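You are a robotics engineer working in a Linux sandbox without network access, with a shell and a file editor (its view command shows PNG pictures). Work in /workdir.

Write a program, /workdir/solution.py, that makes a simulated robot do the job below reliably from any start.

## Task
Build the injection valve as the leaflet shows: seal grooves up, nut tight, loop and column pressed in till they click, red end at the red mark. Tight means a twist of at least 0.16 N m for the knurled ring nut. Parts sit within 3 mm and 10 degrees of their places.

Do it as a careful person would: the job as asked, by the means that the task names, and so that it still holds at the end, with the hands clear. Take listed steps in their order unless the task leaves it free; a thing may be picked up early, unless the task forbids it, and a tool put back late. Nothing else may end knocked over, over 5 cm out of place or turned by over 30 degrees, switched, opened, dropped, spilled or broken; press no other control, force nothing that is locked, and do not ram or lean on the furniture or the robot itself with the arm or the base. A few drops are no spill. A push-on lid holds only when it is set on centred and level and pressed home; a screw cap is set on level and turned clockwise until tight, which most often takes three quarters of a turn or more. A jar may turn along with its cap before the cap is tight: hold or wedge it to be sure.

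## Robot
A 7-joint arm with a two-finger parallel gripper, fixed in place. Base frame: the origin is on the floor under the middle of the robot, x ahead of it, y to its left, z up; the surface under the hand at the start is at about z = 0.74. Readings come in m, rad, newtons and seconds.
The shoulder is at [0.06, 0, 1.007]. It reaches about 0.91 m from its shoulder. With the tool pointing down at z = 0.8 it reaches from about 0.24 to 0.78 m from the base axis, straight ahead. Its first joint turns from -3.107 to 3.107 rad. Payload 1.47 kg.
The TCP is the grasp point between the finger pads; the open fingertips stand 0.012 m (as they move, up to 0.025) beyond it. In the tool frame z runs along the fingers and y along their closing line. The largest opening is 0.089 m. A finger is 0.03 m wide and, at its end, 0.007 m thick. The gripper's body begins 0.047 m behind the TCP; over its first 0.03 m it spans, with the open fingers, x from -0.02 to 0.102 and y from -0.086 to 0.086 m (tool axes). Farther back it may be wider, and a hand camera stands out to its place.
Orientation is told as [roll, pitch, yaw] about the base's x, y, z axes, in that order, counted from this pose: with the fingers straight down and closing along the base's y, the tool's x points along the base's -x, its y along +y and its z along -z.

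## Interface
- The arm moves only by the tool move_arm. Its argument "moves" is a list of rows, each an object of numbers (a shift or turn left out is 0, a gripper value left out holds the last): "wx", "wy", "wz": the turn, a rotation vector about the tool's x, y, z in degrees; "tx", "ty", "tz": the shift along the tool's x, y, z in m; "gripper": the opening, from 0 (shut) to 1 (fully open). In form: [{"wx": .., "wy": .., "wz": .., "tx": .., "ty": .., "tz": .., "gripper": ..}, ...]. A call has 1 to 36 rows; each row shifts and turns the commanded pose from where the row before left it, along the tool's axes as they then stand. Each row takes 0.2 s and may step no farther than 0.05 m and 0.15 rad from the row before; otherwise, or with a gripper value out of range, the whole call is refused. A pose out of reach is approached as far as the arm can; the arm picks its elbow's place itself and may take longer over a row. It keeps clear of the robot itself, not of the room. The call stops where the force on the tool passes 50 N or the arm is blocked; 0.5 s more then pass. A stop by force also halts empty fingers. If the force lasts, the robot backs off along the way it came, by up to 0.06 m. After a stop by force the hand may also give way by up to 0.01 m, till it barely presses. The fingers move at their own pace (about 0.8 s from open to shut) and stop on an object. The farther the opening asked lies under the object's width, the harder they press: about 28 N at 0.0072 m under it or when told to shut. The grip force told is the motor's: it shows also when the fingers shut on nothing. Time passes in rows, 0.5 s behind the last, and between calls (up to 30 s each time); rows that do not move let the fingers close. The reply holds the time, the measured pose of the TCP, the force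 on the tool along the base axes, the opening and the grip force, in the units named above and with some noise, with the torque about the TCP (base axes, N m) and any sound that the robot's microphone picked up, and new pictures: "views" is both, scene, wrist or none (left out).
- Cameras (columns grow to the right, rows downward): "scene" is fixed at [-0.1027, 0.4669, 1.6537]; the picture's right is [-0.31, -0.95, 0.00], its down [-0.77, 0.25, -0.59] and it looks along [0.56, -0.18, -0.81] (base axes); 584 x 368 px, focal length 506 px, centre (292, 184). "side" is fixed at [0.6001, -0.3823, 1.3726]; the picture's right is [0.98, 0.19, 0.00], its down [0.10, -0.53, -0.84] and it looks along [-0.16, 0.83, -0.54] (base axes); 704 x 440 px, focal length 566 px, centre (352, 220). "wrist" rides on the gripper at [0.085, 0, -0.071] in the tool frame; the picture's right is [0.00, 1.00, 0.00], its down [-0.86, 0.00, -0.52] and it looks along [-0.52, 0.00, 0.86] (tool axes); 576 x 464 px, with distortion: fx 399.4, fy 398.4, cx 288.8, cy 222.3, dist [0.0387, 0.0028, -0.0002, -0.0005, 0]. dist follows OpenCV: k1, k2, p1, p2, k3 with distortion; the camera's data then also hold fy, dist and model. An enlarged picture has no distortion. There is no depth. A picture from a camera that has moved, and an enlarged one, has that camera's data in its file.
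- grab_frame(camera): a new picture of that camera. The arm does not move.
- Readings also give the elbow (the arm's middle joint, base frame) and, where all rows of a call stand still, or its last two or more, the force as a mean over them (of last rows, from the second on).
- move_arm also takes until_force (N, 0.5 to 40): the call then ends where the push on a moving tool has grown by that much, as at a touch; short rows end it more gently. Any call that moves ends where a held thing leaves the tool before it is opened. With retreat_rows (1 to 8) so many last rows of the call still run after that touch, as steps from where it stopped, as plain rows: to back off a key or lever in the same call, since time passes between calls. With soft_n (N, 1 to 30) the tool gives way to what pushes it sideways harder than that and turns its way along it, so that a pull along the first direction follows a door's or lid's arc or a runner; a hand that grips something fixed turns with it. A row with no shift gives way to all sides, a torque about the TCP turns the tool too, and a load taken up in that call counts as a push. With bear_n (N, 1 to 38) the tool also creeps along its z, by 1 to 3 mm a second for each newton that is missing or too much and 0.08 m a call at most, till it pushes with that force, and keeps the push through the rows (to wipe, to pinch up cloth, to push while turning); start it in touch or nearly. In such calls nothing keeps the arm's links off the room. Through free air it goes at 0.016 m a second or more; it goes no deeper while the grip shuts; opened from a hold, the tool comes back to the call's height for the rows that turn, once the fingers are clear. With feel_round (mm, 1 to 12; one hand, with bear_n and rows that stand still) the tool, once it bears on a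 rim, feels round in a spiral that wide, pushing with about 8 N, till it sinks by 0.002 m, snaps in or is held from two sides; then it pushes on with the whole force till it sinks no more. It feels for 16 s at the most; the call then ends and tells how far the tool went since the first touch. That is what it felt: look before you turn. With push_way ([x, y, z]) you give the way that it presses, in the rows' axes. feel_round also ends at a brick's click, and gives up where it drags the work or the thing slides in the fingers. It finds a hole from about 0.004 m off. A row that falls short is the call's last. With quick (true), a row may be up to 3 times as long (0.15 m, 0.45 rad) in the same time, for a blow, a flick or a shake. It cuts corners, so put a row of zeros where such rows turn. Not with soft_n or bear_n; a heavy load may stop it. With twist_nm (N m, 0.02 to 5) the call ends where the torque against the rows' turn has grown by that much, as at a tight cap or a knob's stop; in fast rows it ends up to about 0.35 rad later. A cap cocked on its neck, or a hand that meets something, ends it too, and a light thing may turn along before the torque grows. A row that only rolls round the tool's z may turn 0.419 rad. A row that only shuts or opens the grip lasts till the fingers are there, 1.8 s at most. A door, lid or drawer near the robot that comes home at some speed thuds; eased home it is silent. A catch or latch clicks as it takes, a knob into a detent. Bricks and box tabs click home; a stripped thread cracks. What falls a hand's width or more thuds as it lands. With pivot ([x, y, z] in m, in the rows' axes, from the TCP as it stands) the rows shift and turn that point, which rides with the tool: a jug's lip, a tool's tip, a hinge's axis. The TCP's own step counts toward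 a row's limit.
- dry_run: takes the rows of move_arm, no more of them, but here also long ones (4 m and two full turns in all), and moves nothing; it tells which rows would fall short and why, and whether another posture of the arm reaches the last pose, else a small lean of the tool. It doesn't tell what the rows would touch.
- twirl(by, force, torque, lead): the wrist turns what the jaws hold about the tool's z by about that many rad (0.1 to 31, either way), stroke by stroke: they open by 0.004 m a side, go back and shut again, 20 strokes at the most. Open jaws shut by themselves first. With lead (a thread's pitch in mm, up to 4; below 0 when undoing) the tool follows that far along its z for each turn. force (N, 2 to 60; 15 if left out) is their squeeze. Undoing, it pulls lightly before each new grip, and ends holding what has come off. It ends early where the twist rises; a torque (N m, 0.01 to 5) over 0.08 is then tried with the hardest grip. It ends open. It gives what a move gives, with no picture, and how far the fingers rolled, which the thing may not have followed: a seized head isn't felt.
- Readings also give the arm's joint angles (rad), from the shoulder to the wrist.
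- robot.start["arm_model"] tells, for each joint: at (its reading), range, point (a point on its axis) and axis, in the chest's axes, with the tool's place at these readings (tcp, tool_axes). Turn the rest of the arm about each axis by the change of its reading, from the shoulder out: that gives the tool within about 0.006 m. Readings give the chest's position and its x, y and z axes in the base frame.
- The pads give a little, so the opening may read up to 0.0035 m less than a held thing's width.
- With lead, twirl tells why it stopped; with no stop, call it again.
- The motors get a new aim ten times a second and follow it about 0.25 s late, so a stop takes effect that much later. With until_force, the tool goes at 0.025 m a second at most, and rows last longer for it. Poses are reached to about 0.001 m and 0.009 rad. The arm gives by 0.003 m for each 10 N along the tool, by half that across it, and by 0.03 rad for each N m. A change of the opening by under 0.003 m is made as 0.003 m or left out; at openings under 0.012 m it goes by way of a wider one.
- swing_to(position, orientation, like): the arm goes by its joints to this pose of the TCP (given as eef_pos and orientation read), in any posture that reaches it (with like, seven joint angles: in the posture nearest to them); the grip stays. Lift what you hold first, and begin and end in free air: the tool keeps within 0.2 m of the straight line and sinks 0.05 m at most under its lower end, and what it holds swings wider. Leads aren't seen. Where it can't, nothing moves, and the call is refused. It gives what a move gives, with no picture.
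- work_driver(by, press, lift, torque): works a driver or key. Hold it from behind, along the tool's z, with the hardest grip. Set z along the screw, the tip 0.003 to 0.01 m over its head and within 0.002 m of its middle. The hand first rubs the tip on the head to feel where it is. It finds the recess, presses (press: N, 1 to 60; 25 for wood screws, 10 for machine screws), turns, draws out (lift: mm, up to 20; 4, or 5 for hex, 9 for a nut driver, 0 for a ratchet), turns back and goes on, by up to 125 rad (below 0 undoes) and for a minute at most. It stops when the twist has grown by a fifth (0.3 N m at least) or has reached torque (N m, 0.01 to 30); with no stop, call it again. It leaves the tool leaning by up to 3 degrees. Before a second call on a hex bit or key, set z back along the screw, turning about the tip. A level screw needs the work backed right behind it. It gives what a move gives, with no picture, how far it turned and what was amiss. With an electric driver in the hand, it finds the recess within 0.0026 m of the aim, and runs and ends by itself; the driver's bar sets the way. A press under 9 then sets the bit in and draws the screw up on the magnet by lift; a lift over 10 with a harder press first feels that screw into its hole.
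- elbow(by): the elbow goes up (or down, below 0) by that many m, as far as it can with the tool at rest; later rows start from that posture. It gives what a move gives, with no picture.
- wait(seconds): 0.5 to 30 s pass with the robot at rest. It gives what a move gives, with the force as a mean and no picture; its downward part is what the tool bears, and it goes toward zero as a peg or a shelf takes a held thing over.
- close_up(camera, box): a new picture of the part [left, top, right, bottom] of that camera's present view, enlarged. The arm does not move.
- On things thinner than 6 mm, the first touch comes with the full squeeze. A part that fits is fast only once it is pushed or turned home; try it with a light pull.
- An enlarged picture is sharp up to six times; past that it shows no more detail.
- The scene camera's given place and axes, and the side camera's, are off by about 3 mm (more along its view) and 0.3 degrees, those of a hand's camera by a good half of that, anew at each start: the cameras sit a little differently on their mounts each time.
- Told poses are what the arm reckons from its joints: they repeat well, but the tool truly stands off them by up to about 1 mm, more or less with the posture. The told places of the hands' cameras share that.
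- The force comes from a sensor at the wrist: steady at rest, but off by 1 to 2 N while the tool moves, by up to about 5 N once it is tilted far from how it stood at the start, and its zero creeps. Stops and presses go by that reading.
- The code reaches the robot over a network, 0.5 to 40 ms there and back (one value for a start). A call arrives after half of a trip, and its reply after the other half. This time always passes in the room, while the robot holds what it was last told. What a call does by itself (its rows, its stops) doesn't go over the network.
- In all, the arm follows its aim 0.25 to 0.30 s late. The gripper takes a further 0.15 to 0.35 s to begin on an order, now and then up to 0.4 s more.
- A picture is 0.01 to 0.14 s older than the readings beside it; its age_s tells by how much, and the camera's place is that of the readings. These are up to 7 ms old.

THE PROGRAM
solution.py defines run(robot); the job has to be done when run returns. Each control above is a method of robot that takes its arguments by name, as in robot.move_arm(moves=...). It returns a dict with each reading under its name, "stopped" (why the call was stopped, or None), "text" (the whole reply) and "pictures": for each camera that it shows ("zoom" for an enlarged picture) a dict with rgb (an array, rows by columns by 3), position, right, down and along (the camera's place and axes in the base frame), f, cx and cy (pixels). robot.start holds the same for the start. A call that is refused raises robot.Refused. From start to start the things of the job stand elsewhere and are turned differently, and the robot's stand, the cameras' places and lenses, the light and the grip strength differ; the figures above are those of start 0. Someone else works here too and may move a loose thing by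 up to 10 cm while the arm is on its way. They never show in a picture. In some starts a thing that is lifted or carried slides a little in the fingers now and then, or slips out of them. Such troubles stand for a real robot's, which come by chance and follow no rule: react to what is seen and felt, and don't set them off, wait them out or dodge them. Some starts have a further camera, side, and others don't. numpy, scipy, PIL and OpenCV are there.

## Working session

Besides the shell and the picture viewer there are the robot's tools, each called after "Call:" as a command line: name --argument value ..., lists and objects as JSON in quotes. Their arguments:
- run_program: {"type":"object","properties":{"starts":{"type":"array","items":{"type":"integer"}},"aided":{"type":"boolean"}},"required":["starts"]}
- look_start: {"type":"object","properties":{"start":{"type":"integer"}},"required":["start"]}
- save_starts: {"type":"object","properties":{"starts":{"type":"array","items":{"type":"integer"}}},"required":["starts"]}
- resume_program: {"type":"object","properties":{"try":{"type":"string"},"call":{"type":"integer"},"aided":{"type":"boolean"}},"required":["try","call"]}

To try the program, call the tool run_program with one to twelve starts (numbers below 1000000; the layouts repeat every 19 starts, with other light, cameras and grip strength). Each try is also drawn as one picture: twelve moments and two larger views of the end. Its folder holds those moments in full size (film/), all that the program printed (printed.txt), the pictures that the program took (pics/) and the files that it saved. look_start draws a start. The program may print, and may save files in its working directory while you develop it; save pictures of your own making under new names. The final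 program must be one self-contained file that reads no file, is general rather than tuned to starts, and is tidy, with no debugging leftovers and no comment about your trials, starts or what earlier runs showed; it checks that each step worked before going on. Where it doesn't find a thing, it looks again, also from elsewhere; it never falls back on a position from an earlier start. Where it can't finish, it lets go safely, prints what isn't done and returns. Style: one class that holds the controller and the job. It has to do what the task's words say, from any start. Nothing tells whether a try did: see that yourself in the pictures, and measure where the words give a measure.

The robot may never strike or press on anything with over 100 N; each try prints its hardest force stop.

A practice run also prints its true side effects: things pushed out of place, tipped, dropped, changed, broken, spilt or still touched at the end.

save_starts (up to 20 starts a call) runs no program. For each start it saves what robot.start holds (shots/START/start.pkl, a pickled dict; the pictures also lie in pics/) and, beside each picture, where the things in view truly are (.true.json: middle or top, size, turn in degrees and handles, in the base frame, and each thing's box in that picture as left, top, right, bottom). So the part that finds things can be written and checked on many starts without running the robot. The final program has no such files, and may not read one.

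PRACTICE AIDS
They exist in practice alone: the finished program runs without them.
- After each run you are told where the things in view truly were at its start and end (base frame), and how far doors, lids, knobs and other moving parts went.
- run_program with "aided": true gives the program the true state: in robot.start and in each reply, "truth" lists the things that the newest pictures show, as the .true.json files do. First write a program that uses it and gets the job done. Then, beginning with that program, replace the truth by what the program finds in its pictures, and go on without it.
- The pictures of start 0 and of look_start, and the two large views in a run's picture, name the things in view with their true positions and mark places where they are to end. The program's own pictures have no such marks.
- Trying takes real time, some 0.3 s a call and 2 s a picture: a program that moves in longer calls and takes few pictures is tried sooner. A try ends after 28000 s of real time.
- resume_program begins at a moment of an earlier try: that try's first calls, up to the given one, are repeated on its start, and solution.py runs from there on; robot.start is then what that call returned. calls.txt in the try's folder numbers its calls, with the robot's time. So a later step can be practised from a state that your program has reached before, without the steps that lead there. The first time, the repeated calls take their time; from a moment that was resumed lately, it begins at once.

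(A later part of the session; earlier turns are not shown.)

```bash
cd /workdir && cat src/g_job.py | sed -n 1,520p
```

```text
# ---------------------------------------------------------------- the controller and the job

# Overhead stations: bearing from the shoulder in degrees, and distance from it.
OVERHEAD = [(0, 440), (28, 440), (56, 440), (62, 710), (42, 710), (22, 710), (2, 710)]
FARTHER = [(-22, 680), (-35, 440), (30, 560), (85, 440), (85, 680)]
# Stations round the valve: bearing from straight outwards, and elevation.
ALL_ROUND = [(-2.1, 1.03), (-1, 1.35), (0, 1.03), (1, 1.35), (2.1, 1.03)]
SLANTING = [(0.9, 0.85), (-0.9, 0.85), (2.1, 0.95), (-2.1, 0.95)]
SQUEEZE, HOVER = 7.5, 20
ON_TABLE = (2, 2, 0.6, 0, 0, 0.05)
ANYHOW = (2, 2, 2, 0.04, 0.04, 0.05)
UNSURE = (3, 3, 7, 0.05, 0.05, 0.05)
SWINGS = [0, *np.outer([0.1, 0.2, *np.arange(0.35, 1.8, 0.13)], BOTH).ravel()]
NUDGES = [(0, 0), (0, 0), (0.8, 0.8), (-0.8, -0.8)]
WIGGLE = [(*1.3 * min(k / 8, 1, (20 - k) / 4) * np.array([np.cos(k * PI / 4), np.sin(k * PI / 4)]),
           -min(k, 3.5)) for k in range(1, 21)]


class ValveBuilder:
    """A step that fails raises RuntimeError; the part is then looked for and tried again."""

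    def __init__(self, robot):
        self.robot = robot
        self.arm = arm_of(robot.start)
        self.shoulder = self.arm["points"][1]
        self.reading = robot.start
        self.tool = self.aim = tool_pose(robot.start)
        self.first_view = view_of(robot.start["pictures"]["wrist"])
        self.mount = np.eye(4)
        self.places = {}
        self.last_seen = {}
        self.footprint = []
        self.overhead = []
        self.strange = np.zeros((0, 3))
        self.shunned = []
        self.shoved = collections.defaultdict(list)
        self.holding = self.held = self.held_width = None
        self.current = None
        self.clicked = set()
        self.done = set()

    # ------------------------------------------------------------ moving

    @property
    def width(self):
        return 1000 * self.reading["width"]

    def note(self, reading, aim=None, trust=1.0):
        """Take in a reply; tells whether the call ran to its end.  The arm settles a little
        beside its aim, so the aim that is kept leans to the measured pose only by `trust`."""
        self.reading, self.tool = reading, tool_pose(reading)
        if "snap" in reading["text"] or "click" in reading["text"]:
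            self.clicked.add(self.current)
        whole = not reading["stopped"] and "out of reach" not in reading["text"]
        if whole and aim is not None:
            miss = inverse(aim) @ self.tool
            self.aim = aim @ shift(*trust * miss[:3, 3]) @ turn(*trust * rotation_of(miss))
        else:
            self.aim = self.tool
        if self.holding and ("left the tool" in reading["text"]
                             or self.width < self.held_width - 4):
            self.last_seen[self.holding], self.holding = self.tool @ self.held, None
            raise RuntimeError("it slipped out of the fingers")
        return whole

    def follow(self, poses, opening=None, trust=0.4, **options):
        """Take the tool through the poses; tells whether it got to the last one."""
        for begin in range(0, len(poses), 36):
            batch = poses[begin:begin + 36]
            rows = rows_through(self.aim, batch)
            if opening is not None:
                rows[0]["gripper"] = float(np.clip(opening / FULL_OPENING, 0, 1))
            if not self.note(self.robot.move_arm(moves=rows, **options), batch[-1], trust):
                return False
        return True

    def move(self, pose, pitch=20, **options):
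        return self.follow(between(self.aim, pose, pitch), **options)

    def set_fingers(self, opening):
        self.follow([self.aim], opening, 0)

    def swing(self, pose):
        """Go to a pose in free air by the joints, into the posture that plans rely on."""
        joints = posture(self.arm, pose)
        if joints is None:
            return False
        angles = Rotation.from_matrix((pose @ LEVEL_TOOL)[:3, :3]).as_euler("xyz")
        try:
            return self.note(self.robot.swing_to(position=(pose[:3, 3] / 1000).tolist(),
                                                 orientation=angles.tolist(),
                                                 like=joints.tolist()))
        except self.robot.Refused:
            return False

    def raised(self, pose, height):
        """The pose taken up to that height, and towards the shoulder as far as reach demands."""
        pose = shift(z=max(height - pose[2, 3], 0)) @ pose
        inward = (self.shoulder - pose[:3, 3]) * [1, 1, 0]
        for k in np.arange(0, 0.2, 0.01):
            if posture(self.arm, shift(*k * inward) @ pose, -0.1) is not None:
                return shift(*k * inward) @ pose
        return pose

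    def route(self, pose, joints, opening):
        """The way up and across to over the pose that clears everything, as low as that allows.
        The tool turns on it as it would if the joints went evenly to their new angles."""
        pitch, lowest, room = (25, TABLE + 50, 18) if self.holding else (40, TABLE + 100, 7)
        now = np.array(self.reading["joint angles"])
        count = 1 + int(max(np.linalg.norm((pose - self.aim)[:2, 3]) / (0.9 * pitch),
                            np.linalg.norm(joints - now) / 0.13))
        shares = np.linspace(0, 1, 2 * count + 1)[1:]
        across = np.stack([forward(self.arm, now + k * (joints - now))[0] for k in shares])
        across[-1] = pose
        best, least = None, np.inf
        for height in np.arange(max(min(self.tool[2, 3], pose[2, 3]), lowest), TABLE + 520, 15):
            if height / 30 > least:
                break
            top, over = self.raised(self.aim, height), self.raised(pose, height)
            across[:, :3, 3] = top[:3, 3] + np.outer(shares, (over - top)[:3, 3])
            cost = height / 30
            for step in across[::-1]:
                if cost < least:
                    cost = max(cost, height / 30 + 30 * (room - self.gap(step, opening)),
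                               height / 30 + room + 3 - self.strange_gap(step, opening))
            if cost < least:
                least, best = cost, [top, *across[1::2].copy()]
        return between(self.aim, best[0], 25) + [
            step for a, b in zip(best, best[1:]) for step in between(a, b, pitch)]

    def travel(self, pose, opening=None):
        """Go to a pose over everything that stands about; the last of a descent is felt.
        An arm that has strayed from its usual posture is first swung back into it, high up."""
        joints, now = posture(self.arm, pose, 0), self.reading["joint angles"]
        if joints is None:
            raise RuntimeError("a pose is out of reach")
        if abs(now[2]) > (1.0 if self.holding else 0.45) or abs(now[4]) > 2.4:
            self.move(self.raised(self.aim, TABLE + 290), 25)
            self.swing(self.raised(pose, TABLE + 290))
        way, low = self.route(pose, joints, max(self.width, opening or 0)), TABLE + 100
        way += [step for step in between(way[-1], pose, 25) if step[2, 3] > low]
        if self.follow(way, opening, 0.7) and pose[2, 3] <= low:
            self.move(pose, 5, until_force=8)
        if np.linalg.norm(self.tool[:3, 3] - pose[:3, 3]) > 12:
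            self.shunned.append(self.tool)
            self.move(shift(z=25) @ self.aim, 5)
            raise RuntimeError("the arm was held up on its way")

    def settle(self, pose):
        """Go to a pose close by, and once more if the tool still stands beside it."""
        if (self.move(pose, 5, until_force=8)
                and np.linalg.norm(self.tool[:2, 3] - pose[:2, 3]) > 0.7):
            self.move(pose, 5)

    # ------------------------------------------------------------ room

    def things(self, *but):
        return [(MODELS[name], pose) for name, pose in self.places.items() if name not in but]

    def hand(self, opening, shut_to=None):
        """Boxes round the hand and, unless a grip is being tried, round what it holds."""
        boxes = hand_boxes(opening, shut_to)
        if self.holding and shut_to is None:
            points = apply(self.held, MODELS[self.holding]["skin"])
            boxes.append(tuple(np.c_[points.min(0), points.max(0)].ravel()))
        return tuple(boxes)

    def gap(self, tool, opening, shut_to=None, but=None):
        """How far the hand keeps from the known things; the table is known most surely."""
        boxes = self.hand(opening, shut_to)
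        gap = apply(tool, box_corners(boxes))[:, 2].min() - TABLE
        gap += 4 * (gap > 1.2)
        for thing, pose in self.things(but):
            local = inverse(tool) @ pose
            if gap > 0 and np.linalg.norm(apply(local, thing["middle"])) < thing["radius"] + 220:
                gap = min(gap, box_gap(boxes, apply(local, thing["skin"])))
        return gap

    def strange_gap(self, tool, opening):
        return box_gap(self.hand(opening), apply(inverse(tool), self.strange))

    def risk(self, tool, opening):
        """The cost of coming near strange things, or near a pose in which the hand was stopped."""
        unlike = [np.linalg.norm((tool - pose)[:3] * [120, 120, 120, 1]) for pose in self.shunned]
        return (max(0, 8 - self.strange_gap(tool, opening)) ** 2 / 10
                + sum(max(0, 11 - distance / 10) for distance in unlike))

    def is_open(self, tool, opening, name):
        """Whether the hand can pass through this pose on its way to or from a part."""
        return (posture(self.arm, tool) is not None and self.gap(tool, opening, opening, name) > 1
                and self.strange_gap(tool, opening) > -3)

    def may_reach(self, tool, width):
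        """A quick test: the hand points downwards, clears the table and is within arm's length."""
        return (tool[2, 2] < -0.4 and np.linalg.norm(apply(tool, WRIST) - self.shoulder) < REACH
                and apply(tool, box_corners(self.hand(width + 5, width)))[:, 2].min() > TABLE + 1.2)

    def outwards(self, tool):
        """How far the hand camera faces away from the shoulder, which suits the wrist."""
        return tool[:2, 0] @ (tool[:3, 3] - self.shoulder)[:2]

    def best_goal(self, name, held, width, goals, least=np.inf, slack=1.2):
        """(cost, goal) for the goal to which the hand brings a part most easily."""
        best, options = None, [(goal, goal @ inverse(held)) for goal in goals]
        for goal, tool in sorted(options, key=lambda option: -self.outwards(option[1])):
            cost = 20 * (1 + tool[2, 2]) ** 2
            if cost >= least or not self.may_reach(shift(z=slack) @ tool, width):
                continue
            joints = posture(self.arm, tool, 0.3 - slack / 10)
            if joints is not None and cost + abs(joints[6]) / 3 < least:
                gap = self.gap(tool, width + 5, width, name)
                cost += abs(joints[6]) / 3 + cramped(gap + 1.5 + slack) + self.risk(tool, width + 5)
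                if cost < least and all(self.is_open(pose, width + 5, name)
                                        for pose in (shift(z=70) @ tool, tool @ shift(z=-40))):
                    least, best = cost, goal
        return least, best

    def plan(self, name, goals, least):
        """The best grip for taking the part to one of `goals(held)`, or None."""
        pose, best = self.places[name], None
        for cost, held, width in grips_of(name, pose):
            if cost >= least:
                break
            tool = pose @ inverse(held)
            if not self.may_reach(tool, width) or not any(
                    self.may_reach(goal @ inverse(held), width) for goal in goals(held)):
                continue
            squeeze, opening = min(
                (cramped(self.gap(tool, width + spare, width, name)) + extra, width + spare)
                for spare, extra in ((10, 0), (5, 1.5)))
            joints = posture(self.arm, tool, 0.2) if cost + squeeze < least else None
            if joints is None:
                continue
            cost += squeeze + abs(joints[6]) / 4 + self.risk(tool, opening)
            onward, goal = self.best_goal(name, held, width, goals(held), least - cost, 0)
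            back = max(35, fingertip(width) - apply(held, MODELS[name]["skin"])[:, 2].min() + 12)
            if goal is not None and self.is_open(tool @ shift(z=-back), opening, name):
                least = cost + onward
                best = dict(held=held, width=width, opening=opening, back=back, goal=goal)
        return best

    def surroundings(self, name):
        """Points on everything but the part."""
        return np.vstack([self.strange] + [apply(pose, thing["skin"])
                                           for thing, pose in self.things(name)])

    def free_spot(self, name):
        """A roomy, handy place on the table, among the places where things stood."""
        start = (self.tool if self.holding else self.places[name])[:2, 3]
        others = cKDTree(self.surroundings(name)[:, :2])

        def cost(spot):
            return (3 * max(0, 90 - others.query(spot)[0]) + 0.25 * np.linalg.norm(spot - start)
                    + abs(np.linalg.norm(spot - self.shoulder[:2]) - 480))

        return min((a + k * (b - a) for a, b in itertools.combinations(self.footprint, 2)
                    for k in np.linspace(0, 1, 7)), key=cost)

    def seat(self, name):
        return self.places["base"] @ PARTS[name]["seat"] if name in PARTS else self.places["base"]

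    def seat_goals(self, name):
        return lambda held: twins(name, shift(z=PARTS[name]["short"]) @ self.seat(name), held)

    def detours(self, name):
        """Ways to lay a part down so that it can be taken again better, the best first:
        those that leave it standing, and those that leave it lying."""
        spot, spec = self.free_spot(name), PARTS[name]
        inward = np.arctan2(*(self.shoulder[:2] - spot)[::-1])
        leans = [] if name in CLICKING else sorted({0, spec["rights"] / 2, spec["rights"]})
        side = spec["tilts"][name not in CLICKING]
        bearings = [[PI, 2, -2]] if name == "column" else np.outer((0.4, 1.0, 1.6), BOTH)
        return ([table_goals(name, spot, lean, inward + np.arange(8) * PI / 4) for lean in leans],
                [table_goals(name, spot, tilt, inward + np.array(asides))
                 for tilt in (side, side + 0.1) for asides in bearings])

    def choose_grip(self, name):
        """An easy grip that takes the part to its seat; else one that leads to such a grip;
        else an awkward one; else one that at least lays it down differently; else None."""
        seat, (standing, lying) = self.seat_goals(name), self.detours(name)
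        steady = standing if PARTS[name]["rights"] else []
        for goals, limit in [(seat, 9)] + [(way, 25) for way in (*steady, seat, *standing, *lying)]:
            grip = self.plan(name, goals, limit)
            if grip and (goals is seat or abs(grip["goal"] - self.places[name])[:3, 2:].max(0)
                         @ [100, 1] > 40):
                return dict(grip, detour=None if goals is seat else goals)
        return None

    # ------------------------------------------------------------ seeing

    def fingers(self):
        return [(hand_model(self.width), self.tool)]

    def in_the_way(self, *but):
        things = self.things(*but) + self.fingers()
        if self.holding not in (None, *but):
            things.append((MODELS[self.holding], self.tool @ self.held))
        return things

    def overview(self):
        return view_of(self.robot.grab_frame(camera="wrist")["pictures"]["wrist"], self.mount)

    def close_up(self, points, margin):
        """An enlarged view of the points."""
        camera = self.tool @ inverse(self.arm["tool"]) @ self.first_view["told"] @ self.mount
        pixels, scale = project(dict(self.first_view, camera=camera), points)
        low, high, size = pixels.min(0), pixels.max(0), self.first_view["size"]
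        span = size * np.clip(((high - low + 2 * margin / scale.mean()) / size).max(), 1 / 6, 1)
        corner = np.clip((low + high - span) / 2, 0, size - span)
        box = np.round([*corner, *corner + span]).astype(int).tolist()
        return view_of(self.robot.close_up(camera="wrist", box=box)["pictures"]["zoom"], self.mount)

    def refine(self, name, pose, views, play, doubt):
        """(share, pose) of a thing that is nearly there, but may be spun by up to `play`."""
        thing, others = MODELS[name], self.in_the_way(name)
        play = min(play, {"column": PI / 6, "loop": 0.3}.get(name, PI / 2))
        if len(thing["marks"]):
            pose = spin(thing, pose, views[0], np.arange(-play, play, 0.045), others)
        pose, share, _ = polish(thing, pose, views, doubt, others=others, rough=thing["rough"])
        if doubt is ANYHOW:
            level, score, _ = polish(thing, levelled(name, pose), views, ON_TABLE, others=others,
                                     rough=thing["rough"])
            if score > share - 0.06:
                share, pose = score, level
        if name == "nut" and abs(pose[2, 2]) < 0.7 and not knurl_agrees(views[0], pose):
            share /= 2
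        return share, facing(name, views[0], pose)

    def fit(self, name, pose, view, reach, doubt):
        """Fit a resting thing that may be off by `reach`: (share, pose)."""
        thing, others = MODELS[name], self.in_the_way(name)
        pose = sweep(thing, pose, view, reach, others=others)[1]
        if abs(pose[2, 2]) < 0.97 or name in ("base", "stand"):
            pose = wheel(thing, pose, view, apply(pose, thing["middle"]),
                         np.arange(-0.2, 0.201, 0.01), 0.8)
            pose = sweep(thing, pose, view, 3, others=others)[1]
        return self.refine(name, pose, [view], PI / 2, doubt)

    def sight(self, name, pose, reach):
        """Look closely at a thing that should rest at about this pose: (share, pose)."""
        points = apply(pose, MODELS[name]["skin"])
        view = self.close_up(points, reach)
        plain = abs(pose[2, 2]) > 0.995 and points[:, 2].min() < TABLE + 20
        return self.fit(name, pose, view, reach, ON_TABLE if plain else ANYHOW)

    def landing(self, name, lie, key, view, pixel):
        """Where a key that is seen at the pixel is, if its thing lies like that on whatever
        is under it; None if that is out of reach."""
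        height = apply(resting(name, lie), key[1])[2]
        ray = cast(view, pixel, TABLE + height + np.arange(130, -1, -1))
        hit = np.zeros(len(ray), bool)
        for thing, pose in self.things(name):
            hit |= within(thing["solid"], apply(inverse(pose), ray - (height - 0.4) * UP), -0.1)
        point = ray[max(hit.argmax() - 1, 0)] if hit.any() else ray[-1]
        return point if 200 < np.linalg.norm((point - self.shoulder)[:2]) < 930 else None

    def leads(self, name, view, ignored=False):
        """(key, pixel) for the patches of a thing's colours that no other loose part explains."""
        loose = self.things(name, "base", "stand", "loop", *self.done)
        covered = shadow_of(view, self.fingers() + loose, 2)
        return [(key, pixel) for key in KEYS[name]
                for pixel in patches(view, key[0], *key[2:], covered | ignored)
                if not covered[int(pixel[1]), int(pixel[0])]]

    def overlap(self, name, pose):
        """The share of a part that would be sunk in the table or in other things in that pose."""
        thing = MODELS[name]
        core = thing["middle"] + 0.85 * (thing["skin"] - thing["middle"])
        core = apply(pose, core[fills(thing, core)])
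        sunk = core[:, 2] < TABLE - 3
        for other, place in self.things(name):
            sunk |= fills(other, apply(inverse(place), core), -0.5)
        return sunk.mean()

    def spot(self, name, view, leads):
        """(share, pose) of the best find of a thing that rests on the table as it usually does."""
        lie, found, best = (FLAT if name in CLICKING else 0, 0), [], (0.0, None)
        for key, pixel in leads:
            point = self.landing(name, lie, key, view, pixel)
            if point is not None and point[2] < TABLE + apply(resting(name, lie), key[1])[2] + 1:
                found += guesses(name, lie, view, key, point)
        for pose in itertools.islice(distinct(found, 0.47), 2):
            if best[0] < 0.8:
                best = max(best, self.sight(name, pose, 6), key=first)
        return best

    def make_out(self, name, key, view, pixel):
        """(share, pose) of a part that may lie in any way, with that key at the pixel."""
        thing, others, found = MODELS[name], self.in_the_way(name), []
        tilts = [*PARTS[name]["tilts"], *np.arange(0.3, FLAT if name in FLAT_RINGS else PI, 0.3)]
        rolls = dict(loop=5, rotor=2).get(name, 1)
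        lies = list(itertools.product(tilts, np.arange(rolls) * PI / rolls))
        points = [self.landing(name, lie, key, view, pixel) for lie in lies]
        if any(point is None for point in points):
            return 0.0, None
        room = np.linalg.norm(thing["skin"] - key[1], axis=1).max()
        view = self.close_up(np.stack(points), room + 8)
        for lie, point in zip(lies, points):
            found += guesses(name, lie, view, key, point, 1.0)
        best = 0.0, None
        for pose in itertools.islice(distinct(found, 0.35), 8):
            if best[0] < 0.8:
                pose = tumble(thing, pose, view, others)[1]
                share, pose = self.refine(name, pose, [view], PI / 2, UNSURE)
                if share > best[0] and self.overlap(name, shift(z=5) @ pose) < 0.08:
                    best = share, pose
        return best

    def pin_down(self, name, pose, view):
        """(share, pose) of a part in this view and another one together, which tells its height
        and unmasks look-alikes."""
        thing, middle = MODELS[name], apply(pose, MODELS[name]["middle"])
        ray = middle - view["camera"][:3, 3]
        self.travel(self.above(middle, np.copysign(150, np.cross(middle - self.shoulder, ray)[2])))
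        other = self.close_up(apply(pose, thing["skin"]), 16)
        axes = [ray / np.linalg.norm(ray), 0.1 * other["camera"][:3, 1]]
        pose = sweep(thing, pose, other, 25, axes, self.in_the_way(name))[1]
        share, pose = self.refine(name, pose, [view, other], 0.3, ANYHOW)
        floats = self.overlap(name, shift(z=-12) @ pose) == 0
        return (share - 0.15 * floats) * (self.overlap(name, shift(z=1) @ pose) < 0.08), pose

    def adopt(self, name, finds):
        """Check the best of the (share, pose) finds from a second side; tells whether one held."""
        poses = itertools.islice(distinct(finds, max(0.48, max(finds, key=first)[0] - 0.15)), 3)
        sights = [(pose, self.close_up(apply(pose, MODELS[name]["skin"]), 8)) for pose in poses]
        share, pose = max([(0.0, None)] + [self.pin_down(name, *sight) for sight in sights],
                          key=first)
        if share > 0.48:
            self.places[name] = pose
        return name in self.places

    def look_for(self, name, view, leads):
        """Follow up the leads in a view from above; tells whether the part was found."""
        finds = [self.spot(name, view, leads)]
        for key, pixel in sorted(leads, key=lambda lead: lead[0][0] == "dot")[:10]:
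            if max(finds, key=first)[0] < 0.75:
                finds.append(self.make_out(name, key, view, pixel))
        return self.adopt(name, finds)

    def look_on_seat(self, name):
        """Look for a part that may have fallen into its seat or onto it: whether it has."""
        poses = [shift(z=PARTS[name][height]) @ self.seat(name) for height in ("short", "entry")]
        self.travel(self.above(poses[0][:3, 3], 0), FULL_OPENING)
        view, key = self.overview(), KEYS[name][-1]
        cocked = self.make_out(name, key, view, project(view, apply(poses[1], key[1]))[0])
        return self.adopt(name, [cocked] + [self.sight(name, pose, 8) for pose in poses])

    def overhead_pose(self, bearing, distance, height=500):
        point = self.shoulder + distance * np.array([np.cos(bearing), np.sin(bearing), 0])
        return station(point * [1, 1, 0] + TABLE * UP, height, bearing, PI / 2)

    def above(self, point, aside):
        """An overhead station that far to the left of a point."""
        x, y, _ = point - self.shoulder
        distance = np.clip(np.hypot(x, y) - 30, 400, 720)
        return self.overhead_pose(np.arctan2(y, x) + aside / distance, distance, 400)

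    def views_beside(self):
        """Views from two places near this one, by which to tell heights."""
        pose = self.aim
        left = pose[:3, 1]
        for step in (65 * left, 30 * left + 58 * np.cross(UP, left)):
            self.move(shift(*step) @ pose, 40)
            yield self.overview()

    def survey(self):
        """Find every thing from above, and map what else stands about."""
        shares, sights = {name: 0.55 for name in KEYS if name != "loop"}, []
        for bearing, distance in OVERHEAD + FARTHER:
            if len(sights) >= len(OVERHEAD) and len(self.places) == len(KEYS):
                break
            pose = self.overhead_pose(np.radians(bearing), distance)
            if not self.swing(pose):
                continue
            view = dict(self.overview(), station=pose)
            for name in [name for name in shares if shares[name] < 0.8]:
                share, pose = self.spot(name, view, self.leads(name, view))
                if share > shares[name]:
                    shares[name], self.places[name] = share, pose
            if "stand" in self.places:
                self.places["loop"] = self.places["stand"] @ LOOP_IN_STAND
            sights.append((view, self.fingers(), list(self.views_beside())))
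        if "base" not in self.places:
            raise RuntimeError("the valve's base was not found")
        self.footprint = [pose[:2, 3] for pose in self.places.values()]
        self.strange = pillars(np.vstack([
            relief(view, beside, shadow_of(view, self.things() + fingers, 6))
            for view, fingers, beside in sights]))
        for view, _, _ in sights:
            view["tone"][shadow_of(view, self.things("base", "stand"), 2)] = 0
            self.overhead.append(view)

    def search(self, name):
        """Look for a part that is not where it was: on its seat if it was lost near that, then
        where the table has changed since the survey, and then everywhere."""
        self.move(self.raised(self.aim, TABLE + 230))
        near = self.last_seen.get(name, self.places["base"])[:3, 3]
        if np.linalg.norm(near[:2] - self.seat(name)[:2, 3]) < 45 and self.look_on_seat(name):
            return
        stations = [(view["station"], view) for view in sorted(
            self.overhead, key=lambda view: np.linalg.norm(view["camera"][:3, 3] - near))]
        stations += [(self.above(near, aside), None) for aside in (0, 130, -130)]
        stations += [(self.overhead_pose(np.radians(b), d), None) for b, d in FARTHER + OVERHEAD]
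        for pose, before in stations:
            if posture(self.arm, pose) is None:
                continue
            self.travel(pose, FULL_OPENING)
            view = self.overview()
            ignored = before is not None and unchanged(view, before)
            if name == "loop":
                share, pose = self.spot("stand", view, self.leads("stand", view, ignored))
                if share > 0.7:
                    self.places.update(stand=pose, loop=pose @ LOOP_IN_STAND)
                    return
            if self.look_for(name, view, self.leads(name, view, ignored)):
                return
        raise RuntimeError("it was not found")

    def walk_round(self, point, stations):
        """Take the camera to each of the stations round a point that has room and is in reach."""
```

```bash
cd /workdir && cat src/g_job.py | sed -n 520,900p
```

```text
        """Take the camera to each of the stations round a point that has room and is in reach."""
        outward = np.arctan2(*(point - self.shoulder)[1::-1])
        for bearing, elevation in stations:
            for distance in (240, 300):
                pose = station(point, distance, outward + bearing, elevation)
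                if posture(self.arm, pose) is not None and self.gap(pose, self.width) > 12:
                    self.travel(pose)
                    yield
                    break

    def calibrate(self):
        """Look at the base from several sides, to learn how the camera sits on the hand."""
        sights, base = [], self.places["base"]
        for _ in self.walk_round(apply(base, [45, 0, 60]), ALL_ROUND):
            view = self.close_up(apply(base, MODELS["base"]["edges"][:, :3]), 12)
            found = self.fit("base", base, view, 10, [2, 2, 2, 0, 0, 0.02])[1]
            _, share, matches = polish(MODELS["base"], found, [view], [1, 1, 1, 0.005, 0.005, 0.01],
                                       others=self.in_the_way("base"))
            if share > 0.5:
                sights.append(matches)
        if len(sights) < 2:
            raise RuntimeError("the valve's base was not made out")
        self.mount, self.places["base"] = calibrate(base, sights)
        for view in self.overhead:
            view["camera"] = view["told"] @ self.mount

    def measure_held(self):
        """See how the part sits in the fingers by now: it may have rolled, slid or swung."""
        thing, axes, others = MODELS[self.holding], self.tool[:3, :3], self.fingers()
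        pose = self.tool @ self.held
        view = self.close_up(apply(pose, thing["skin"]), 10)

        def slid(start, reach):
            return sweep(thing, start, view, reach, axes.T[::2], others)

        if self.holding == "column":
            pose = spin(thing, pose, view, np.arange(-PI / 6, PI / 6, 0.05), others)
        if self.holding == "loop":
            pose = max((swivel(pose, roll * pose[:3, 1], apply(pose, COIL))
                        for roll in np.arange(-12, 13) * 0.03), key=lambda p: slid(p, 8)[0])
        best, found = 0.4, pose
        for swing in (None, *SWINGS):
            start, loose, size = pose, 1 if swing is None else 2.5, abs(swing or 0)
            if swing is not None:
                start = slid(swivel(pose, swing * axes[:, 1], apply(self.tool, [0, 0, 20])),
                             12 + 10 * size)[1]
            doubt = np.array([1.2, 0.5, 0.8, 0.008, 0.025, 0.02]) * [loose, 1, loose, 1, loose, 1]
            start, share, _ = polish(thing, start, [view], doubt, axes, others, thing["rough"])
            share -= min(0.3 * size + 0.01 * np.linalg.norm(start[:3, 3] - pose[:3, 3]), 0.17)
            if share > best + 0.04:
                best, found = share, start
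            if best > (0.88 if swing is None else 0.8 if size < 0.4 else 0.62):
                break
        if PARTS[self.holding]["turns"]:
            share, spun = self.refine(self.holding, found, [view], 0.35, [0.3] * 3 + [0.01] * 3)
            found = spun if share > best + (0.05 if self.holding == "loop" else -0.02) else found
        self.held = inverse(self.tool) @ found

    def drift_of(self, mate, around):
        """The motion that takes a thing of the valve from its seat to where it is seen."""
        seat, view = self.seat(mate), self.close_up(around, 6)
        doubt = [0.7, 0.7, 0.15, 0, 0, 0.015 if mate in PARTS else 0.002]
        seen, share, _ = polish(MODELS[mate], seat, [view], doubt, others=self.in_the_way(mate))
        seen = shift(z=seat[2, 3] - seen[2, 3]) @ seen
        return seen @ inverse(seat) if share > 0.55 else np.eye(4)

    # ------------------------------------------------------------ handling

    def shoves(self, name):
        """(cost, tool pose, way, kind) for moving a part into the open with the shut fingertips:
        by a push at its foot or its top, or by a drag from above.  New ways come first."""
        pose, goal, others = self.places[name], self.free_spot(name), self.surroundings(name)
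        points = apply(pose, MODELS[name]["skin"][::3])
        middle, low, high = points.mean(0), points[:, 2].min(), points[:, 2].max()
        top = points[points[:, 2] > high - 1.5].mean(0)
        others = cKDTree(others[others[:, 2] > low + 3])
        hinge = np.cross(middle - self.shoulder, UP)
        for bearing, length in itertools.product(np.arange(16) * PI / 8, (45, 18)):
            ahead = np.array([np.cos(bearing), np.sin(bearing), 0])
            way, left = length * ahead, np.cross(UP, ahead)
            cost = (np.linalg.norm((middle + way)[:2] - goal) / 30 - length / 20
                    - min(others.query(points + way)[0].min(), 30) / 6
                    + sum(40 * self.overlap(name, shift(*k * ahead + UP) @ pose) for k in (6, 14)))
            places = [(0, "foot", middle, low + 2.5), (1.5, "foot", middle + 7 * left, low + 2.5),
                      (1.5, "foot", middle - 7 * left, low + 2.5), (2, "top", top, high - 5),
                      (4, "drag", top, high)]
            for (extra, kind, point, height), lean, yaw in itertools.product(
                    places, (0, 0.3, 0.6), bearing + np.arange(4) * PI / 2):
                extra += sum(2 + 3 * (before @ ahead > 0.6) for before in self.shoved[name, kind])
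                tool = turn(*lean * hinge / np.linalg.norm(hinge)) @ turn(z=yaw) @ LEVEL_TOOL
                height -= apply(tool, box_corners(self.hand(0)))[:, 2].min()
                tool = shift(*(point - fingertip(0) * tool[:3, 2])[:2], height) @ tool
                yield cost + extra + 4 * lean, tool, way, kind

    def shove(self, name):
        """Move a part that can't be gripped where it lies."""
        points = apply(self.places[name], MODELS[name]["skin"][::3])
        for _, tool, way, kind in sorted(self.shoves(name), key=first):
            ahead, drags = way / np.linalg.norm(way), kind == "drag"
            while not drags and box_gap(self.hand(0), apply(inverse(tool), points)) < 3:
                tool = shift(*-ahead) @ tool
            if all(self.is_open(pose, 0, name) and self.risk(pose, 0) < 5
                   for pose in (tool, shift(*way / 2) @ tool, shift(*way) @ tool)):
                self.shoved[name, kind].append(ahead)
                self.travel(shift(z=8) @ tool, 0)
                self.last_seen[name] = self.places.pop(name)
                self.move(shift(z=-6 * drags) @ tool, 1, until_force=3)
                self.move(shift(*way - 1.2 * drags * UP) @ self.aim, 3, until_force=6 + 4 * drags)
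                self.move(shift(*-4 * ahead * (not drags) + 60 * UP) @ self.aim, 10)
                return
        self.last_seen[name] = self.places.pop(name)
        raise RuntimeError("there is no way to get at it")

    def pick(self, name, grip):
        """Take the part; False if a last look shows that it lies otherwise than planned."""
        before, held, back = self.places[name], grip["held"], grip["back"]
        self.travel(before @ inverse(held) @ shift(z=-back), grip["opening"])
        self.last_seen[name] = self.places.pop(name)
        share, pose = self.sight(name, before, 10)
        if share < 0.5:
            return False
        self.places[name] = pose
        if abs(pose[2, 2]) < 0.7 and name != "loop":
            change = inverse(before) @ pose
            held = held @ turn(z=np.arctan2(change[1, 0], change[0, 0]))
        tool = pose @ inverse(held)
        change = held @ inverse(before) @ tool
        if np.linalg.norm(change[:3, 3]) > 7 or np.linalg.norm(rotation_of(change)) > 0.15:
            return False
        self.settle(tool @ shift(z=6 - back))
        self.move(tool, 4, until_force=6)
        if np.linalg.norm(self.tool[:3, 3] - tool[:3, 3]) < 3:
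            self.set_fingers(grip["width"] - SQUEEZE)
        self.places.pop(name)
        if abs(self.width - grip["width"] + 1) > 3:
            self.shunned.append(self.tool)
            self.let_go(grip["opening"], back)
            raise RuntimeError("the fingers missed it")
        self.holding, self.held, self.held_width = name, inverse(self.tool) @ pose, self.width
        self.clicked.discard(name)
        self.held = shift(y=-apply(self.held, MODELS[name]["middle"])[1] / 2) @ self.held
        self.move(shift(z=10) @ self.aim, 3)
        return True

    def let_go(self, opening, back):
        if self.holding:
            self.places[self.holding] = self.tool @ self.held
        self.holding = None
        self.set_fingers(opening)
        self.move(self.aim @ shift(z=-back), 10)

    def hover(self, goals, height):
        """Carry the held part over the best of the goals, and measure it there: that goal."""
        for _ in range(2):
            goal = self.best_goal(self.holding, self.held, self.held_width, goals(self.held))[1]
            if goal is None:
                raise RuntimeError("it sits badly in the fingers")
            self.travel(shift(z=height) @ goal @ inverse(self.held))
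            self.measure_held()
            miss = inverse(shift(z=height) @ goal) @ self.tool @ self.held
            if np.linalg.norm(miss[:3, 3]) < 6 and np.linalg.norm(rotation_of(miss)) < 0.08:
                break
        return goal

    def put_down(self, goals):
        """Lay the held part on the table; it may settle, so its place counts as unknown."""
        goal = self.hover(goals, HOVER)
        self.settle(shift(z=5) @ goal @ inverse(self.held))
        self.move(shift(z=-4) @ goal @ inverse(self.held), 1, until_force=3.5)
        name = self.holding
        self.let_go(self.held_width + 16, 45)
        self.last_seen[name] = self.places.pop(name)

    def fetch(self, name):
        """Get the part into the fingers, by way of the table if it can't go straight in;
        False if it turns out to be in its seat."""
        for _ in range(7):
            if name not in self.places:
                self.search(name)
            if self.is_seated(name):
                return False
            grip = self.choose_grip(name)
            if grip is None:
                self.shove(name)
            elif self.pick(name, grip):
                if not grip["detour"]:
                    return True
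                self.put_down(grip["detour"])
        raise RuntimeError("it could not be brought into a fit position")

    # ------------------------------------------------------------ the job

    def offset(self, name, pose):
        """How far a part is beside and above its seat, and by what angle it is off."""
        seat = self.seat(name)
        if name in REVERSIBLE and pose[2, 2] < 0:
            pose = pose @ turned_over(REVERSIBLE[name])
        angle = angle_between(pose[:3, 2], seat[:3, 2])
        if PARTS[name]["turns"]:
            angle = max(angle, abs(wrap(angle_between(pose[:3, 0], seat[:3, 0]), PI)))
        way = pose[:3, 3] - seat[:3, 3]
        return np.hypot(*way[:2]), way[2], angle

    def is_seated(self, name):
        """Whether the part is in its seat; the nut need not be screwed down for that."""
        if name not in self.places:
            return False
        beside, height, angle = self.offset(name, self.places[name])
        return beside < 2.3 and -2.5 < height < (9 if name == "nut" else 2) and angle < 0.11

    def lower(self, tool):
        """Feel down to the tool pose, circling lightly on whatever stops it: whether it arrived."""
        for tries_left in (2, 1, 0):
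            self.move(shift(z=-2) @ tool, 0.8, trust=0, until_force=3)
            height = self.tool[2, 3] - tool[2, 3]
            if height < 2 or not tries_left:
                return height < 2
            self.follow([shift(*step) @ shift(z=height) @ tool for step in WIGGLE], trust=0)

    def insert(self, name):
        """Lower the held part into its seat and leave it there."""
        spec = PARTS[name]
        entry = spec["entry"] - spec["short"]
        for nudge in NUDGES:
            goal = self.hover(self.seat_goals(name), entry + HOVER)
            drift = self.drift_of(spec["mate"], apply(goal, MODELS[name]["skin"]))
            tool = shift(*nudge) @ drift @ goal @ inverse(self.held)
            self.settle(shift(z=entry + 2.5) @ tool)
            if self.lower(tool):
                self.let_go(self.held_width + 7, 40)
                return
            self.move(shift(z=entry + HOVER) @ tool, 6)
        raise RuntimeError("it doesn't go in")

    def inspect(self, name):
        """See how a part sits on the valve; tells whether it was made out."""
        thing, pose, others = MODELS[name], self.places[name], self.in_the_way(name)
        view = self.close_up(apply(pose, thing["skin"]), 12)
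        across = np.cross(view["camera"][:3, 2], UP)
        axes = [across / np.linalg.norm(across), UP]
        seat = apply(self.seat(name), thing["middle"])
        best = 0.0
        for start in (shift(*seat - apply(pose, thing["middle"])) @ pose, pose,
                      sweep(thing, pose, view, 9, axes, others)[1]):
            if name == "column":
                start = spin(thing, start, view, np.arange(0, PI / 3, 0.05), others)
            found, share, _ = polish(thing, start, [view], [0.7, 0.7, 2, 0.02, 0.02, 0.03],
                                     others=others, rough=thing["rough"])
            if share > max(best, 0.45) + 0.04:
                best, self.places[name] = share, facing(name, view, found)
        return best > 0

    def confirm(self, name):
        """Whether a part is in its seat; while it doesn't seem to be, look from other sides.
        One that isn't made out counts as lost."""
        middle = apply(self.seat(name), MODELS[name]["middle"])
        for _ in itertools.chain([None], itertools.islice(self.walk_round(middle, SLANTING), 2)):
            seen = self.inspect(name)
            if seen and self.is_seated(name):
                return True
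        if not seen:
            self.last_seen[name] = self.places.pop(name)
        return False

    def over_seat(self, name, height):
        """The upright tool pose at that height over a part's seat, closing across it."""
        seat = self.places["base"] @ shift(*PARTS[name]["seat"][:3, 3] + height * UP)
        turns = [PI] if name == "column" else np.arange(12) * PI / 6
        return max((seat @ turn(z=a) @ LEVEL_TOOL for a in turns), key=self.outwards)

    def tighten(self):
        """Run the nut down its thread, and feel that it holds the twist."""
        tool = self.over_seat("nut", 48 + self.offset("nut", self.places["nut"])[1])
        self.travel(shift(z=40) @ tool, 68)
        self.move(tool, 4, until_force=6)
        for _ in range(3):
            if not self.note(self.robot.twirl(by=12, force=25, torque=TIGHT, lead=THREAD_PITCH)):
                break
        self.set_fingers(55 - SQUEEZE)
        self.follow([self.aim @ turn(z=0.02 * k) for k in range(1, 25)], twist_nm=TIGHT)
        tight = bool(self.reading["stopped"]) and self.width > 50
        self.let_go(68, 45)
        self.places["nut"] = self.seat("nut")
        if not self.confirm("nut") or not tight or self.offset("nut", self.places["nut"])[1] > 2:
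            raise RuntimeError("it is not tight")

    def press_home(self, name):
        """Push the part down with the shut fingertips, harder each time, till it clicks.
        Under load the hand strays outwards, so it is aimed a little inwards."""
        tool = self.over_seat(name, CLICKING[name] + fingertip(0))
        inward = (self.shoulder - tool[:3, 3]) * [1, 1, 0]
        way = 0.4 * inward / np.linalg.norm(inward) - UP
        self.travel(shift(z=14) @ tool, 0)
        self.set_fingers(0)
        self.settle(shift(z=4) @ tool)
        self.move(tool, 1, trust=0, until_force=8)
        for depth in (6, 11, 16, 21, 26, 30):
            if name in self.clicked or self.reading["ft_force"][2] > 32:
                break
            self.move(shift(*depth * way) @ tool, 1, trust=0, until_force=25)
        self.move(shift(z=3) @ tool, 2, trust=0)
        self.move(shift(z=40) @ tool, 10, opening=45)
        self.confirm(name)
        if name not in self.clicked:
            raise RuntimeError("it didn't click")

    def install(self, name):
        """Take a part from wherever it is to its seat, and make it fast there."""
        self.current = name
        if self.holding or self.fetch(name):
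            self.insert(name)
        self.confirm(name)
        if self.is_seated(name) and name == "nut":
            self.tighten()
        if self.is_seated(name) and name in CLICKING and name not in self.clicked:
            self.press_home(name)
        if not self.is_seated(name):
            raise RuntimeError("it doesn't sit in its place")

    def check_over(self):
        """Look once more at the parts that later work may have disturbed."""
        self.done -= {name for name in ("loop", "column", "vial") if not self.confirm(name)}

    def free_hand(self):
        """Lay down what is held, if need be just as it hangs in the fingers."""
        if not self.holding:
            return
        name = self.holding
        self.move(shift(z=15) @ self.aim, 5)
        hanging = set_down(name, self.tool @ self.held, self.free_spot(name))
        for goals in itertools.chain(*self.detours(name), [lambda held: [hanging]]):
            if self.best_goal(name, self.held, self.held_width, goals(self.held))[1] is not None:
                self.put_down(goals)
                break

    def attempt(self, step, *arguments):
        """Run a step; tells whether it worked, and prints why if it didn't."""
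        try:
            step(*arguments)
        except (RuntimeError, ValueError, self.robot.Refused) as trouble:
            print(f"{' '.join([step.__name__, *arguments])}: {trouble}")
            return False
        return True

    def withdraw(self):
        """Leave the hand empty and clear; what it still holds is lowered till it rests."""
        if self.holding:
            self.move(shift(z=TABLE - self.aim[2, 3]) @ self.aim, 3, until_force=3.5)
            self.let_go(self.held_width + 16, 45)
        self.move(self.raised(self.aim, TABLE + 260))

    def assemble(self):
        """Fit the parts that are not yet done, in their order; tells whether all went in."""
        for name in PARTS:
            for _ in range(7):
                if name in self.done or self.attempt(self.install, name):
                    self.done.add(name)
                    break
                self.attempt(self.free_hand)
            else:
                return False
        return True

    def build(self):
        """Do the whole job, and say what is left undone."""
        ready = self.attempt(self.survey) and any(self.attempt(self.calibrate) for _ in range(2))
        if ready and self.assemble():
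            self.attempt(self.check_over)
            self.assemble()
        self.attempt(self.withdraw)
        undone = [spec["label"] for name, spec in PARTS.items() if name not in self.done]
        print("Not fitted: " + ", ".join(undone) if undone else "The valve is built.")


def run(robot):
    ValveBuilder(robot).build()
```

```bash
cd /workdir && cat src/f_plan.py src/e_arm.py; cat dev/p_drop2.py
```

```text
# ---------------------------------------------------------------- the job's parts and their grips

HALVES = (0, PI)
FLAT, TURNED_OVER = PI / 2, PI
THIN = [(4.5, 2.8), (6, 2), (2, 2)]


def part(label, seat, entry, mate, grips, tilts, turns=None, short=0.0, rights=0.0):
    """seat: its place on the base.  entry: how far above that it first meets anything.
    mate: the thing that takes it.  grips: (place along its axis, how far the fingertips pass
    that).  tilts: those of its axis at which it rests on a table.  turns: the turns about
    its axis that fit (None: any).  short: how far above the seat the fingers leave it.
    rights: the lean from which it safely rights itself."""
    return dict(label=label, seat=seat, entry=entry, mate=mate, grips=grips, tilts=tilts,
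                turns=turns, short=short, rights=rights)


PARTS = dict(
    bearing=part("thrust bearing", shift(z=72.7), 5, "base", THIN, (0, FLAT), rights=0.8),
    rotor=part("rotor shaft", shift(z=58.7), 19, "base", [(27, 3.7), (28.5, 2)],
               (0, FLAT, 1.02, 2.72), HALVES),
    seal=part("rotor seal", shift(z=90.7), 5, "rotor", THIN, (0, FLAT), HALVES, rights=0.8),
    ring=part("stator ring", shift(z=72.7), 31, "base", [(15, 7), (21, 4)], (0, FLAT), HALVES,
              rights=0.5),
    stator=part("stator", shift(z=98.7), 5, "base", [(15, 6), (18, 4), (4, 2.5)],
                (0, 1.89, TURNED_OVER), HALVES, rights=0.7),
    nut=part("ring nut", shift(z=61.7), 59, "stator", [(36, 10), (43, 6), (14, 10)],
             (0, FLAT, TURNED_OVER), short=5.8, rights=0.35),
    loop=part("sample loop", shift(z=113.7), 7, "stator", [(42.5, 8), (42.5, 2), (16.5, 3)],
              (FLAT, 0), HALVES),
    column=part("trap column", shift(92, -26, 56.7) @ turn(y=FLAT), 7, "base",
                [(place, 3.5) for place in (29, -29, 0, 9, -9)], (FLAT,), short=5.5),
    vial=part("waste vial", shift(100, 24, 45), 13, "base", [(25, 7), (42, 5), (10, 7)],
              (0, FLAT, TURNED_OVER), rights=0.2))
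REVERSIBLE = dict(bearing=8, ring=26)
FLAT_RINGS = ("bearing", "seal", "ring")
LOOP_IN_STAND, COIL = shift(26, 0, 17), (0, 0, 42.5)
CLICKING = dict(loop=61.5, column=5)
THREAD_PITCH, TIGHT = 2.0, 0.24


def turned_over(height):
    return shift(z=height) @ turn(x=PI)


def squared(held):
    """The turn about a held part's axis that puts the fingers' closing line along y."""
    return turn(z=np.arctan2(held[1, 0], held[1, 1]))


def twins(name, pose, held):
    """The poses of a held part that are as good as this one."""
    if PARTS[name]["turns"] is None:
        turns = HALVES if name == "column" else np.arange(12) * PI / 6
        poses = [pose @ turn(z=a) @ squared(held) for a in turns]
    else:
        poses = [pose @ turn(z=a) for a in PARTS[name]["turns"]]
    if name in REVERSIBLE:
        poses += [p @ turned_over(REVERSIBLE[name]) for p in poses]
    return poses


def set_down(name, pose, spot):
    """A part turned as in this pose, at a spot on the table."""
    pose = shift(*-pose[:3, 3]) @ pose
    return shift(*spot, TABLE - apply(pose, MODELS[name]["skin"])[:, 2].min()) @ pose


def table_goals(name, spot, tilt, bearings):
    """Goals for laying a held part down at that tilt, its top towards one of the bearings."""
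    def goals(held):
        level = turn(z=PI / 2) if name == "loop" else squared(held)
        poses = [turn(z=bearing) @ turn(y=tilt) @ turn(z=a) @ level
                 for bearing in bearings for a in (HALVES if tilt else [0])]
        if name in REVERSIBLE:
            poses += [pose @ turned_over(REVERSIBLE[name]) for pose in poses]
        return [set_down(name, pose, spot) for pose in poses]

    return goals


def grips_of(name, pose):
    """(cost, pose of the part in the tool frame, width) for grips that come down on the part
    in this pose, the most natural ones first."""
    points, axis = MODELS[name]["skin"], pose[:3, 2]
    if abs(axis[2]) > 0.7 or name == "loop":
        angles = np.arange(0, 2 * PI, PI / 2 if name == "loop" else PI / 12)
        closings = [pose[:3, :3] @ [-np.sin(a), np.cos(a), 0] for a in angles]
        closings = [closing for closing in closings if abs(closing[2]) < 0.8]
    else:
        level = np.cross(UP, axis) / np.linalg.norm(np.cross(UP, axis))
        closings = [apply(turn(*roll * axis), s * level) for roll in (0, 0.35, -0.35) for s in BOTH]
    choices = itertools.product(closings, np.arange(-64, 65, 8), enumerate(PARTS[name]["grips"]),
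                                (0, 4, -4, 9, -9, 12, -12, 13.5, -13.5))
    choices = [(abs(tilt) / 12 + rank + abs(aside) / 6 + 9 * abs(closing[2]),
                closing, tilt, grip, aside) for closing, tilt, (rank, grip), aside in choices]
    for cost, closing, tilt, (height, depth), aside in sorted(choices, key=first):
        across = closing @ pose[:3, :3]
        width = 2 * (points[abs(points[:, 2] - height) < 1.5] @ across).max()
        down = closing * closing[2] - UP
        down /= np.linalg.norm(down)
        tool = shift(*apply(pose, [0, 0, height]))
        tool[:3, :3] = np.c_[np.cross(closing, down), closing, down]
        tool = tool @ turn(y=np.radians(tilt)) @ shift(aside, 0, depth - fingertip(width))
        held = inverse(tool) @ pose
        x, y, z = apply(held, points).T
        touched = (abs(x) < 15) & (z < fingertip(width)) & (abs(y) > width / 2 - 0.25)
        if touched.any() and abs(y[touched]).max() < width / 2 + 0.6 and z.min() > -44 \
                and (name != "loop" or width > 20 or width > 8 and np.ptp(x[touched]) > 9):
            yield cost, held, width


@functools.lru_cache(8)
def box_corners(boxes):
    return np.array([c for b in boxes for c in itertools.product(b[:2], b[2:4], b[4:])])


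def box_gap(boxes, points):
    """The least distance from the points to the hand's boxes, below 0 inside one."""
    points = points[(abs(points - [20, 0, -110]) < [120, 125, 205]).all(1)].astype(np.float32)
    if not len(points):
        return 99.0
    x, y, z = (np.maximum(low[:, None] - values, values - high[:, None]) for values, (low, high)
               in zip(points.T, np.array(boxes, np.float32).T.reshape(3, 2, -1)))
    return float(np.maximum(np.maximum(x, y), z).min())


def cramped(gap):
    """The cost of having only so much room."""
    return np.inf if gap < 1.2 else max(0.0, 6 - gap) ** 2 / 6


# ---------------------------------------------------------------- the arm

LEVEL_TOOL = np.diag([-1.0, 1.0, -1.0, 1.0])
CAMERA = np.array([85.0, 0.0, -71.0])
CAMERA_SLANT = np.radians(31.2)
WRIST, REACH, BENT_ELBOW = (0, 0, -247), 725, 0.66


def tool_pose(reading):
    pose = shift(*1000 * np.asarray(reading["eef_pos"]))
    pose[:3, :3] = Rotation.from_euler("xyz", reading["orientation"]).as_matrix()
    return pose @ LEVEL_TOOL


def arm_of(start):
    told, chest = start["arm_model"], np.eye(4)
    chest[:3, :3] = np.transpose(start["chest axes"])
    chest[:3, 3] = 1000 * np.asarray(start["chest position"])
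    axes = np.asarray(told["axis"]) @ chest[:3, :3].T
    return dict(at=np.array(start["joint angles"]), range=np.array(told["range"]),
                points=apply(chest, 1000 * np.asarray(told["point"])), tool=tool_pose(start),
                axes=axes / np.linalg.norm(axes, axis=1)[:, None])


def forward(arm, joints):
    """The tool's pose at these joint angles, and its Jacobian."""
    rotation, origin, points, axes = np.eye(3), np.zeros(3), [], []
    for point, axis, angle in zip(arm["points"], arm["axes"], joints - arm["at"]):
        points.append(rotation @ point + origin)
        axes.append(rotation @ axis)
        rotation = rotation @ cv2.Rodrigues(axis * angle)[0]
        origin = points[-1] - rotation @ point
    pose = shift(*origin)
    pose[:3, :3] = rotation
    pose = pose @ arm["tool"]
    return pose, np.vstack([np.cross(axes, pose[:3, 3] - points).T, np.transpose(axes)])


def posture(arm, pose, spare=0.05):
    """Joint angles that reach the pose with the elbow up and room to spare, or None."""
    shoulder = arm["points"][1]
    if np.linalg.norm(apply(pose, WRIST) - shoulder) > REACH:
        return None
    joints = np.array([np.arctan2(*(pose[:3, 3] - shoulder)[1::-1]), 0.4, 0, 1.4, 0, 1.34, 0])
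    across = forward(arm, joints)[0][:3, :3].T @ pose[:3, 0]
    joints[6] = np.arctan2(across[1], across[0])
    weights = np.repeat([0.001, 0.3], 3)
    for _ in range(20):
        reached, jacobian = forward(arm, joints)
        error = weights * np.r_[pose[:3, 3] - reached[:3, 3], rotation_of(pose @ inverse(reached))]
        if np.linalg.norm(error) < 3e-4:
            joints[6] = wrap(joints[6])
            inside = (joints > arm["range"][:, 0] + spare) & (joints < arm["range"][:, 1] - spare)
            return joints if inside.all() and joints[3] > BENT_ELBOW + spare else None
        jacobian = jacobian * weights[:, None] * [1, 1, 0, 1, 1, 1, 1]
        step = jacobian.T @ np.linalg.solve(jacobian @ jacobian.T + 1e-4 * np.eye(6), error)
        joints += step * min(1, 0.4 / abs(step).max())
        joints[3] = max(joints[3], 0.5)
    return None


def between(start, end, pitch):
    """Poses from the start (left out) to the end, in steps that the arm accepts."""
    way, twist = (end - start)[:3, 3], rotation_of(inverse(start) @ end)
    count = 1 + int(max(np.linalg.norm(way) / pitch, np.linalg.norm(twist) / 0.14))
    return [shift(*k * way) @ start @ turn(*k * twist) for k in np.arange(1, count + 1) / count]


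def rows_through(start, poses):
    rows = []
    for before, pose in zip([start, *poses], poses):
        step = inverse(before) @ pose
        numbers = np.r_[step[:3, 3] / 1000, np.degrees(rotation_of(step))]
        rows.append(dict(zip(("tx", "ty", "tz", "wx", "wy", "wz"), numbers.tolist())))
    return rows


def station(point, distance, bearing, elevation):
    """The tool pose whose camera looks at a point from that bearing, so steeply down."""
    pose = turn(z=bearing + PI) @ turn(y=elevation + CAMERA_SLANT - PI / 2) @ LEVEL_TOOL
    eye = point + distance * np.r_[np.cos(elevation) * np.array([np.cos(bearing), np.sin(bearing)]),
                                   np.sin(elevation)]
    return shift(*eye) @ pose @ shift(*-CAMERA)




# ======== dev: forced drops within the real build
_follow = _B.follow
_R = None
def _drop_follow(self, poses, opening=None, trust=0.4, **o):
    global _R
    if _R is None: _R = np.random.default_rng(int(abs(self.robot.start['eef_pos'][0] * 1e5)) + SEED)
    n = self.holding
    if n and trust == 0.7 and len(poses) > 3 and n not in _S.setdefault('dropped', set()):
        _S['dropped'].add(n)
        if _R.random() < CHANCE.get(n, CHANCE['other']):
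            k = len(poses) - int(_R.integers(0, 3)) if LATE else int(_R.integers(1, max(2, len(poses) * 0.7)))
            _follow(self, poses[:max(k - 2, 0)] or [self.aim], None, trust)
            if LATE: _follow(self, poses[max(k - 2, 0):k], None, trust); poses = poses[:k - 2] + [shift(*_R.normal(0, 1.5, 2)) @ poses[k - 1]] * 2
            print(f"[{self.reading['t']:.0f}] FORCED DROP {n} {k}/{len(poses)}")
            _follow(self, poses[max(k - 2, 0):k + 2], self.held_width + 14, trust)
            self.last_seen[n], self.holding = self.tool @ self.held, None
            raise RuntimeError("FD")
    return _follow(self, poses, opening, trust, **o)
_B.follow = _drop_follow
SEED = 4
CHANCE = dict(other=0.45, nut=0.8)
LATE = False
```

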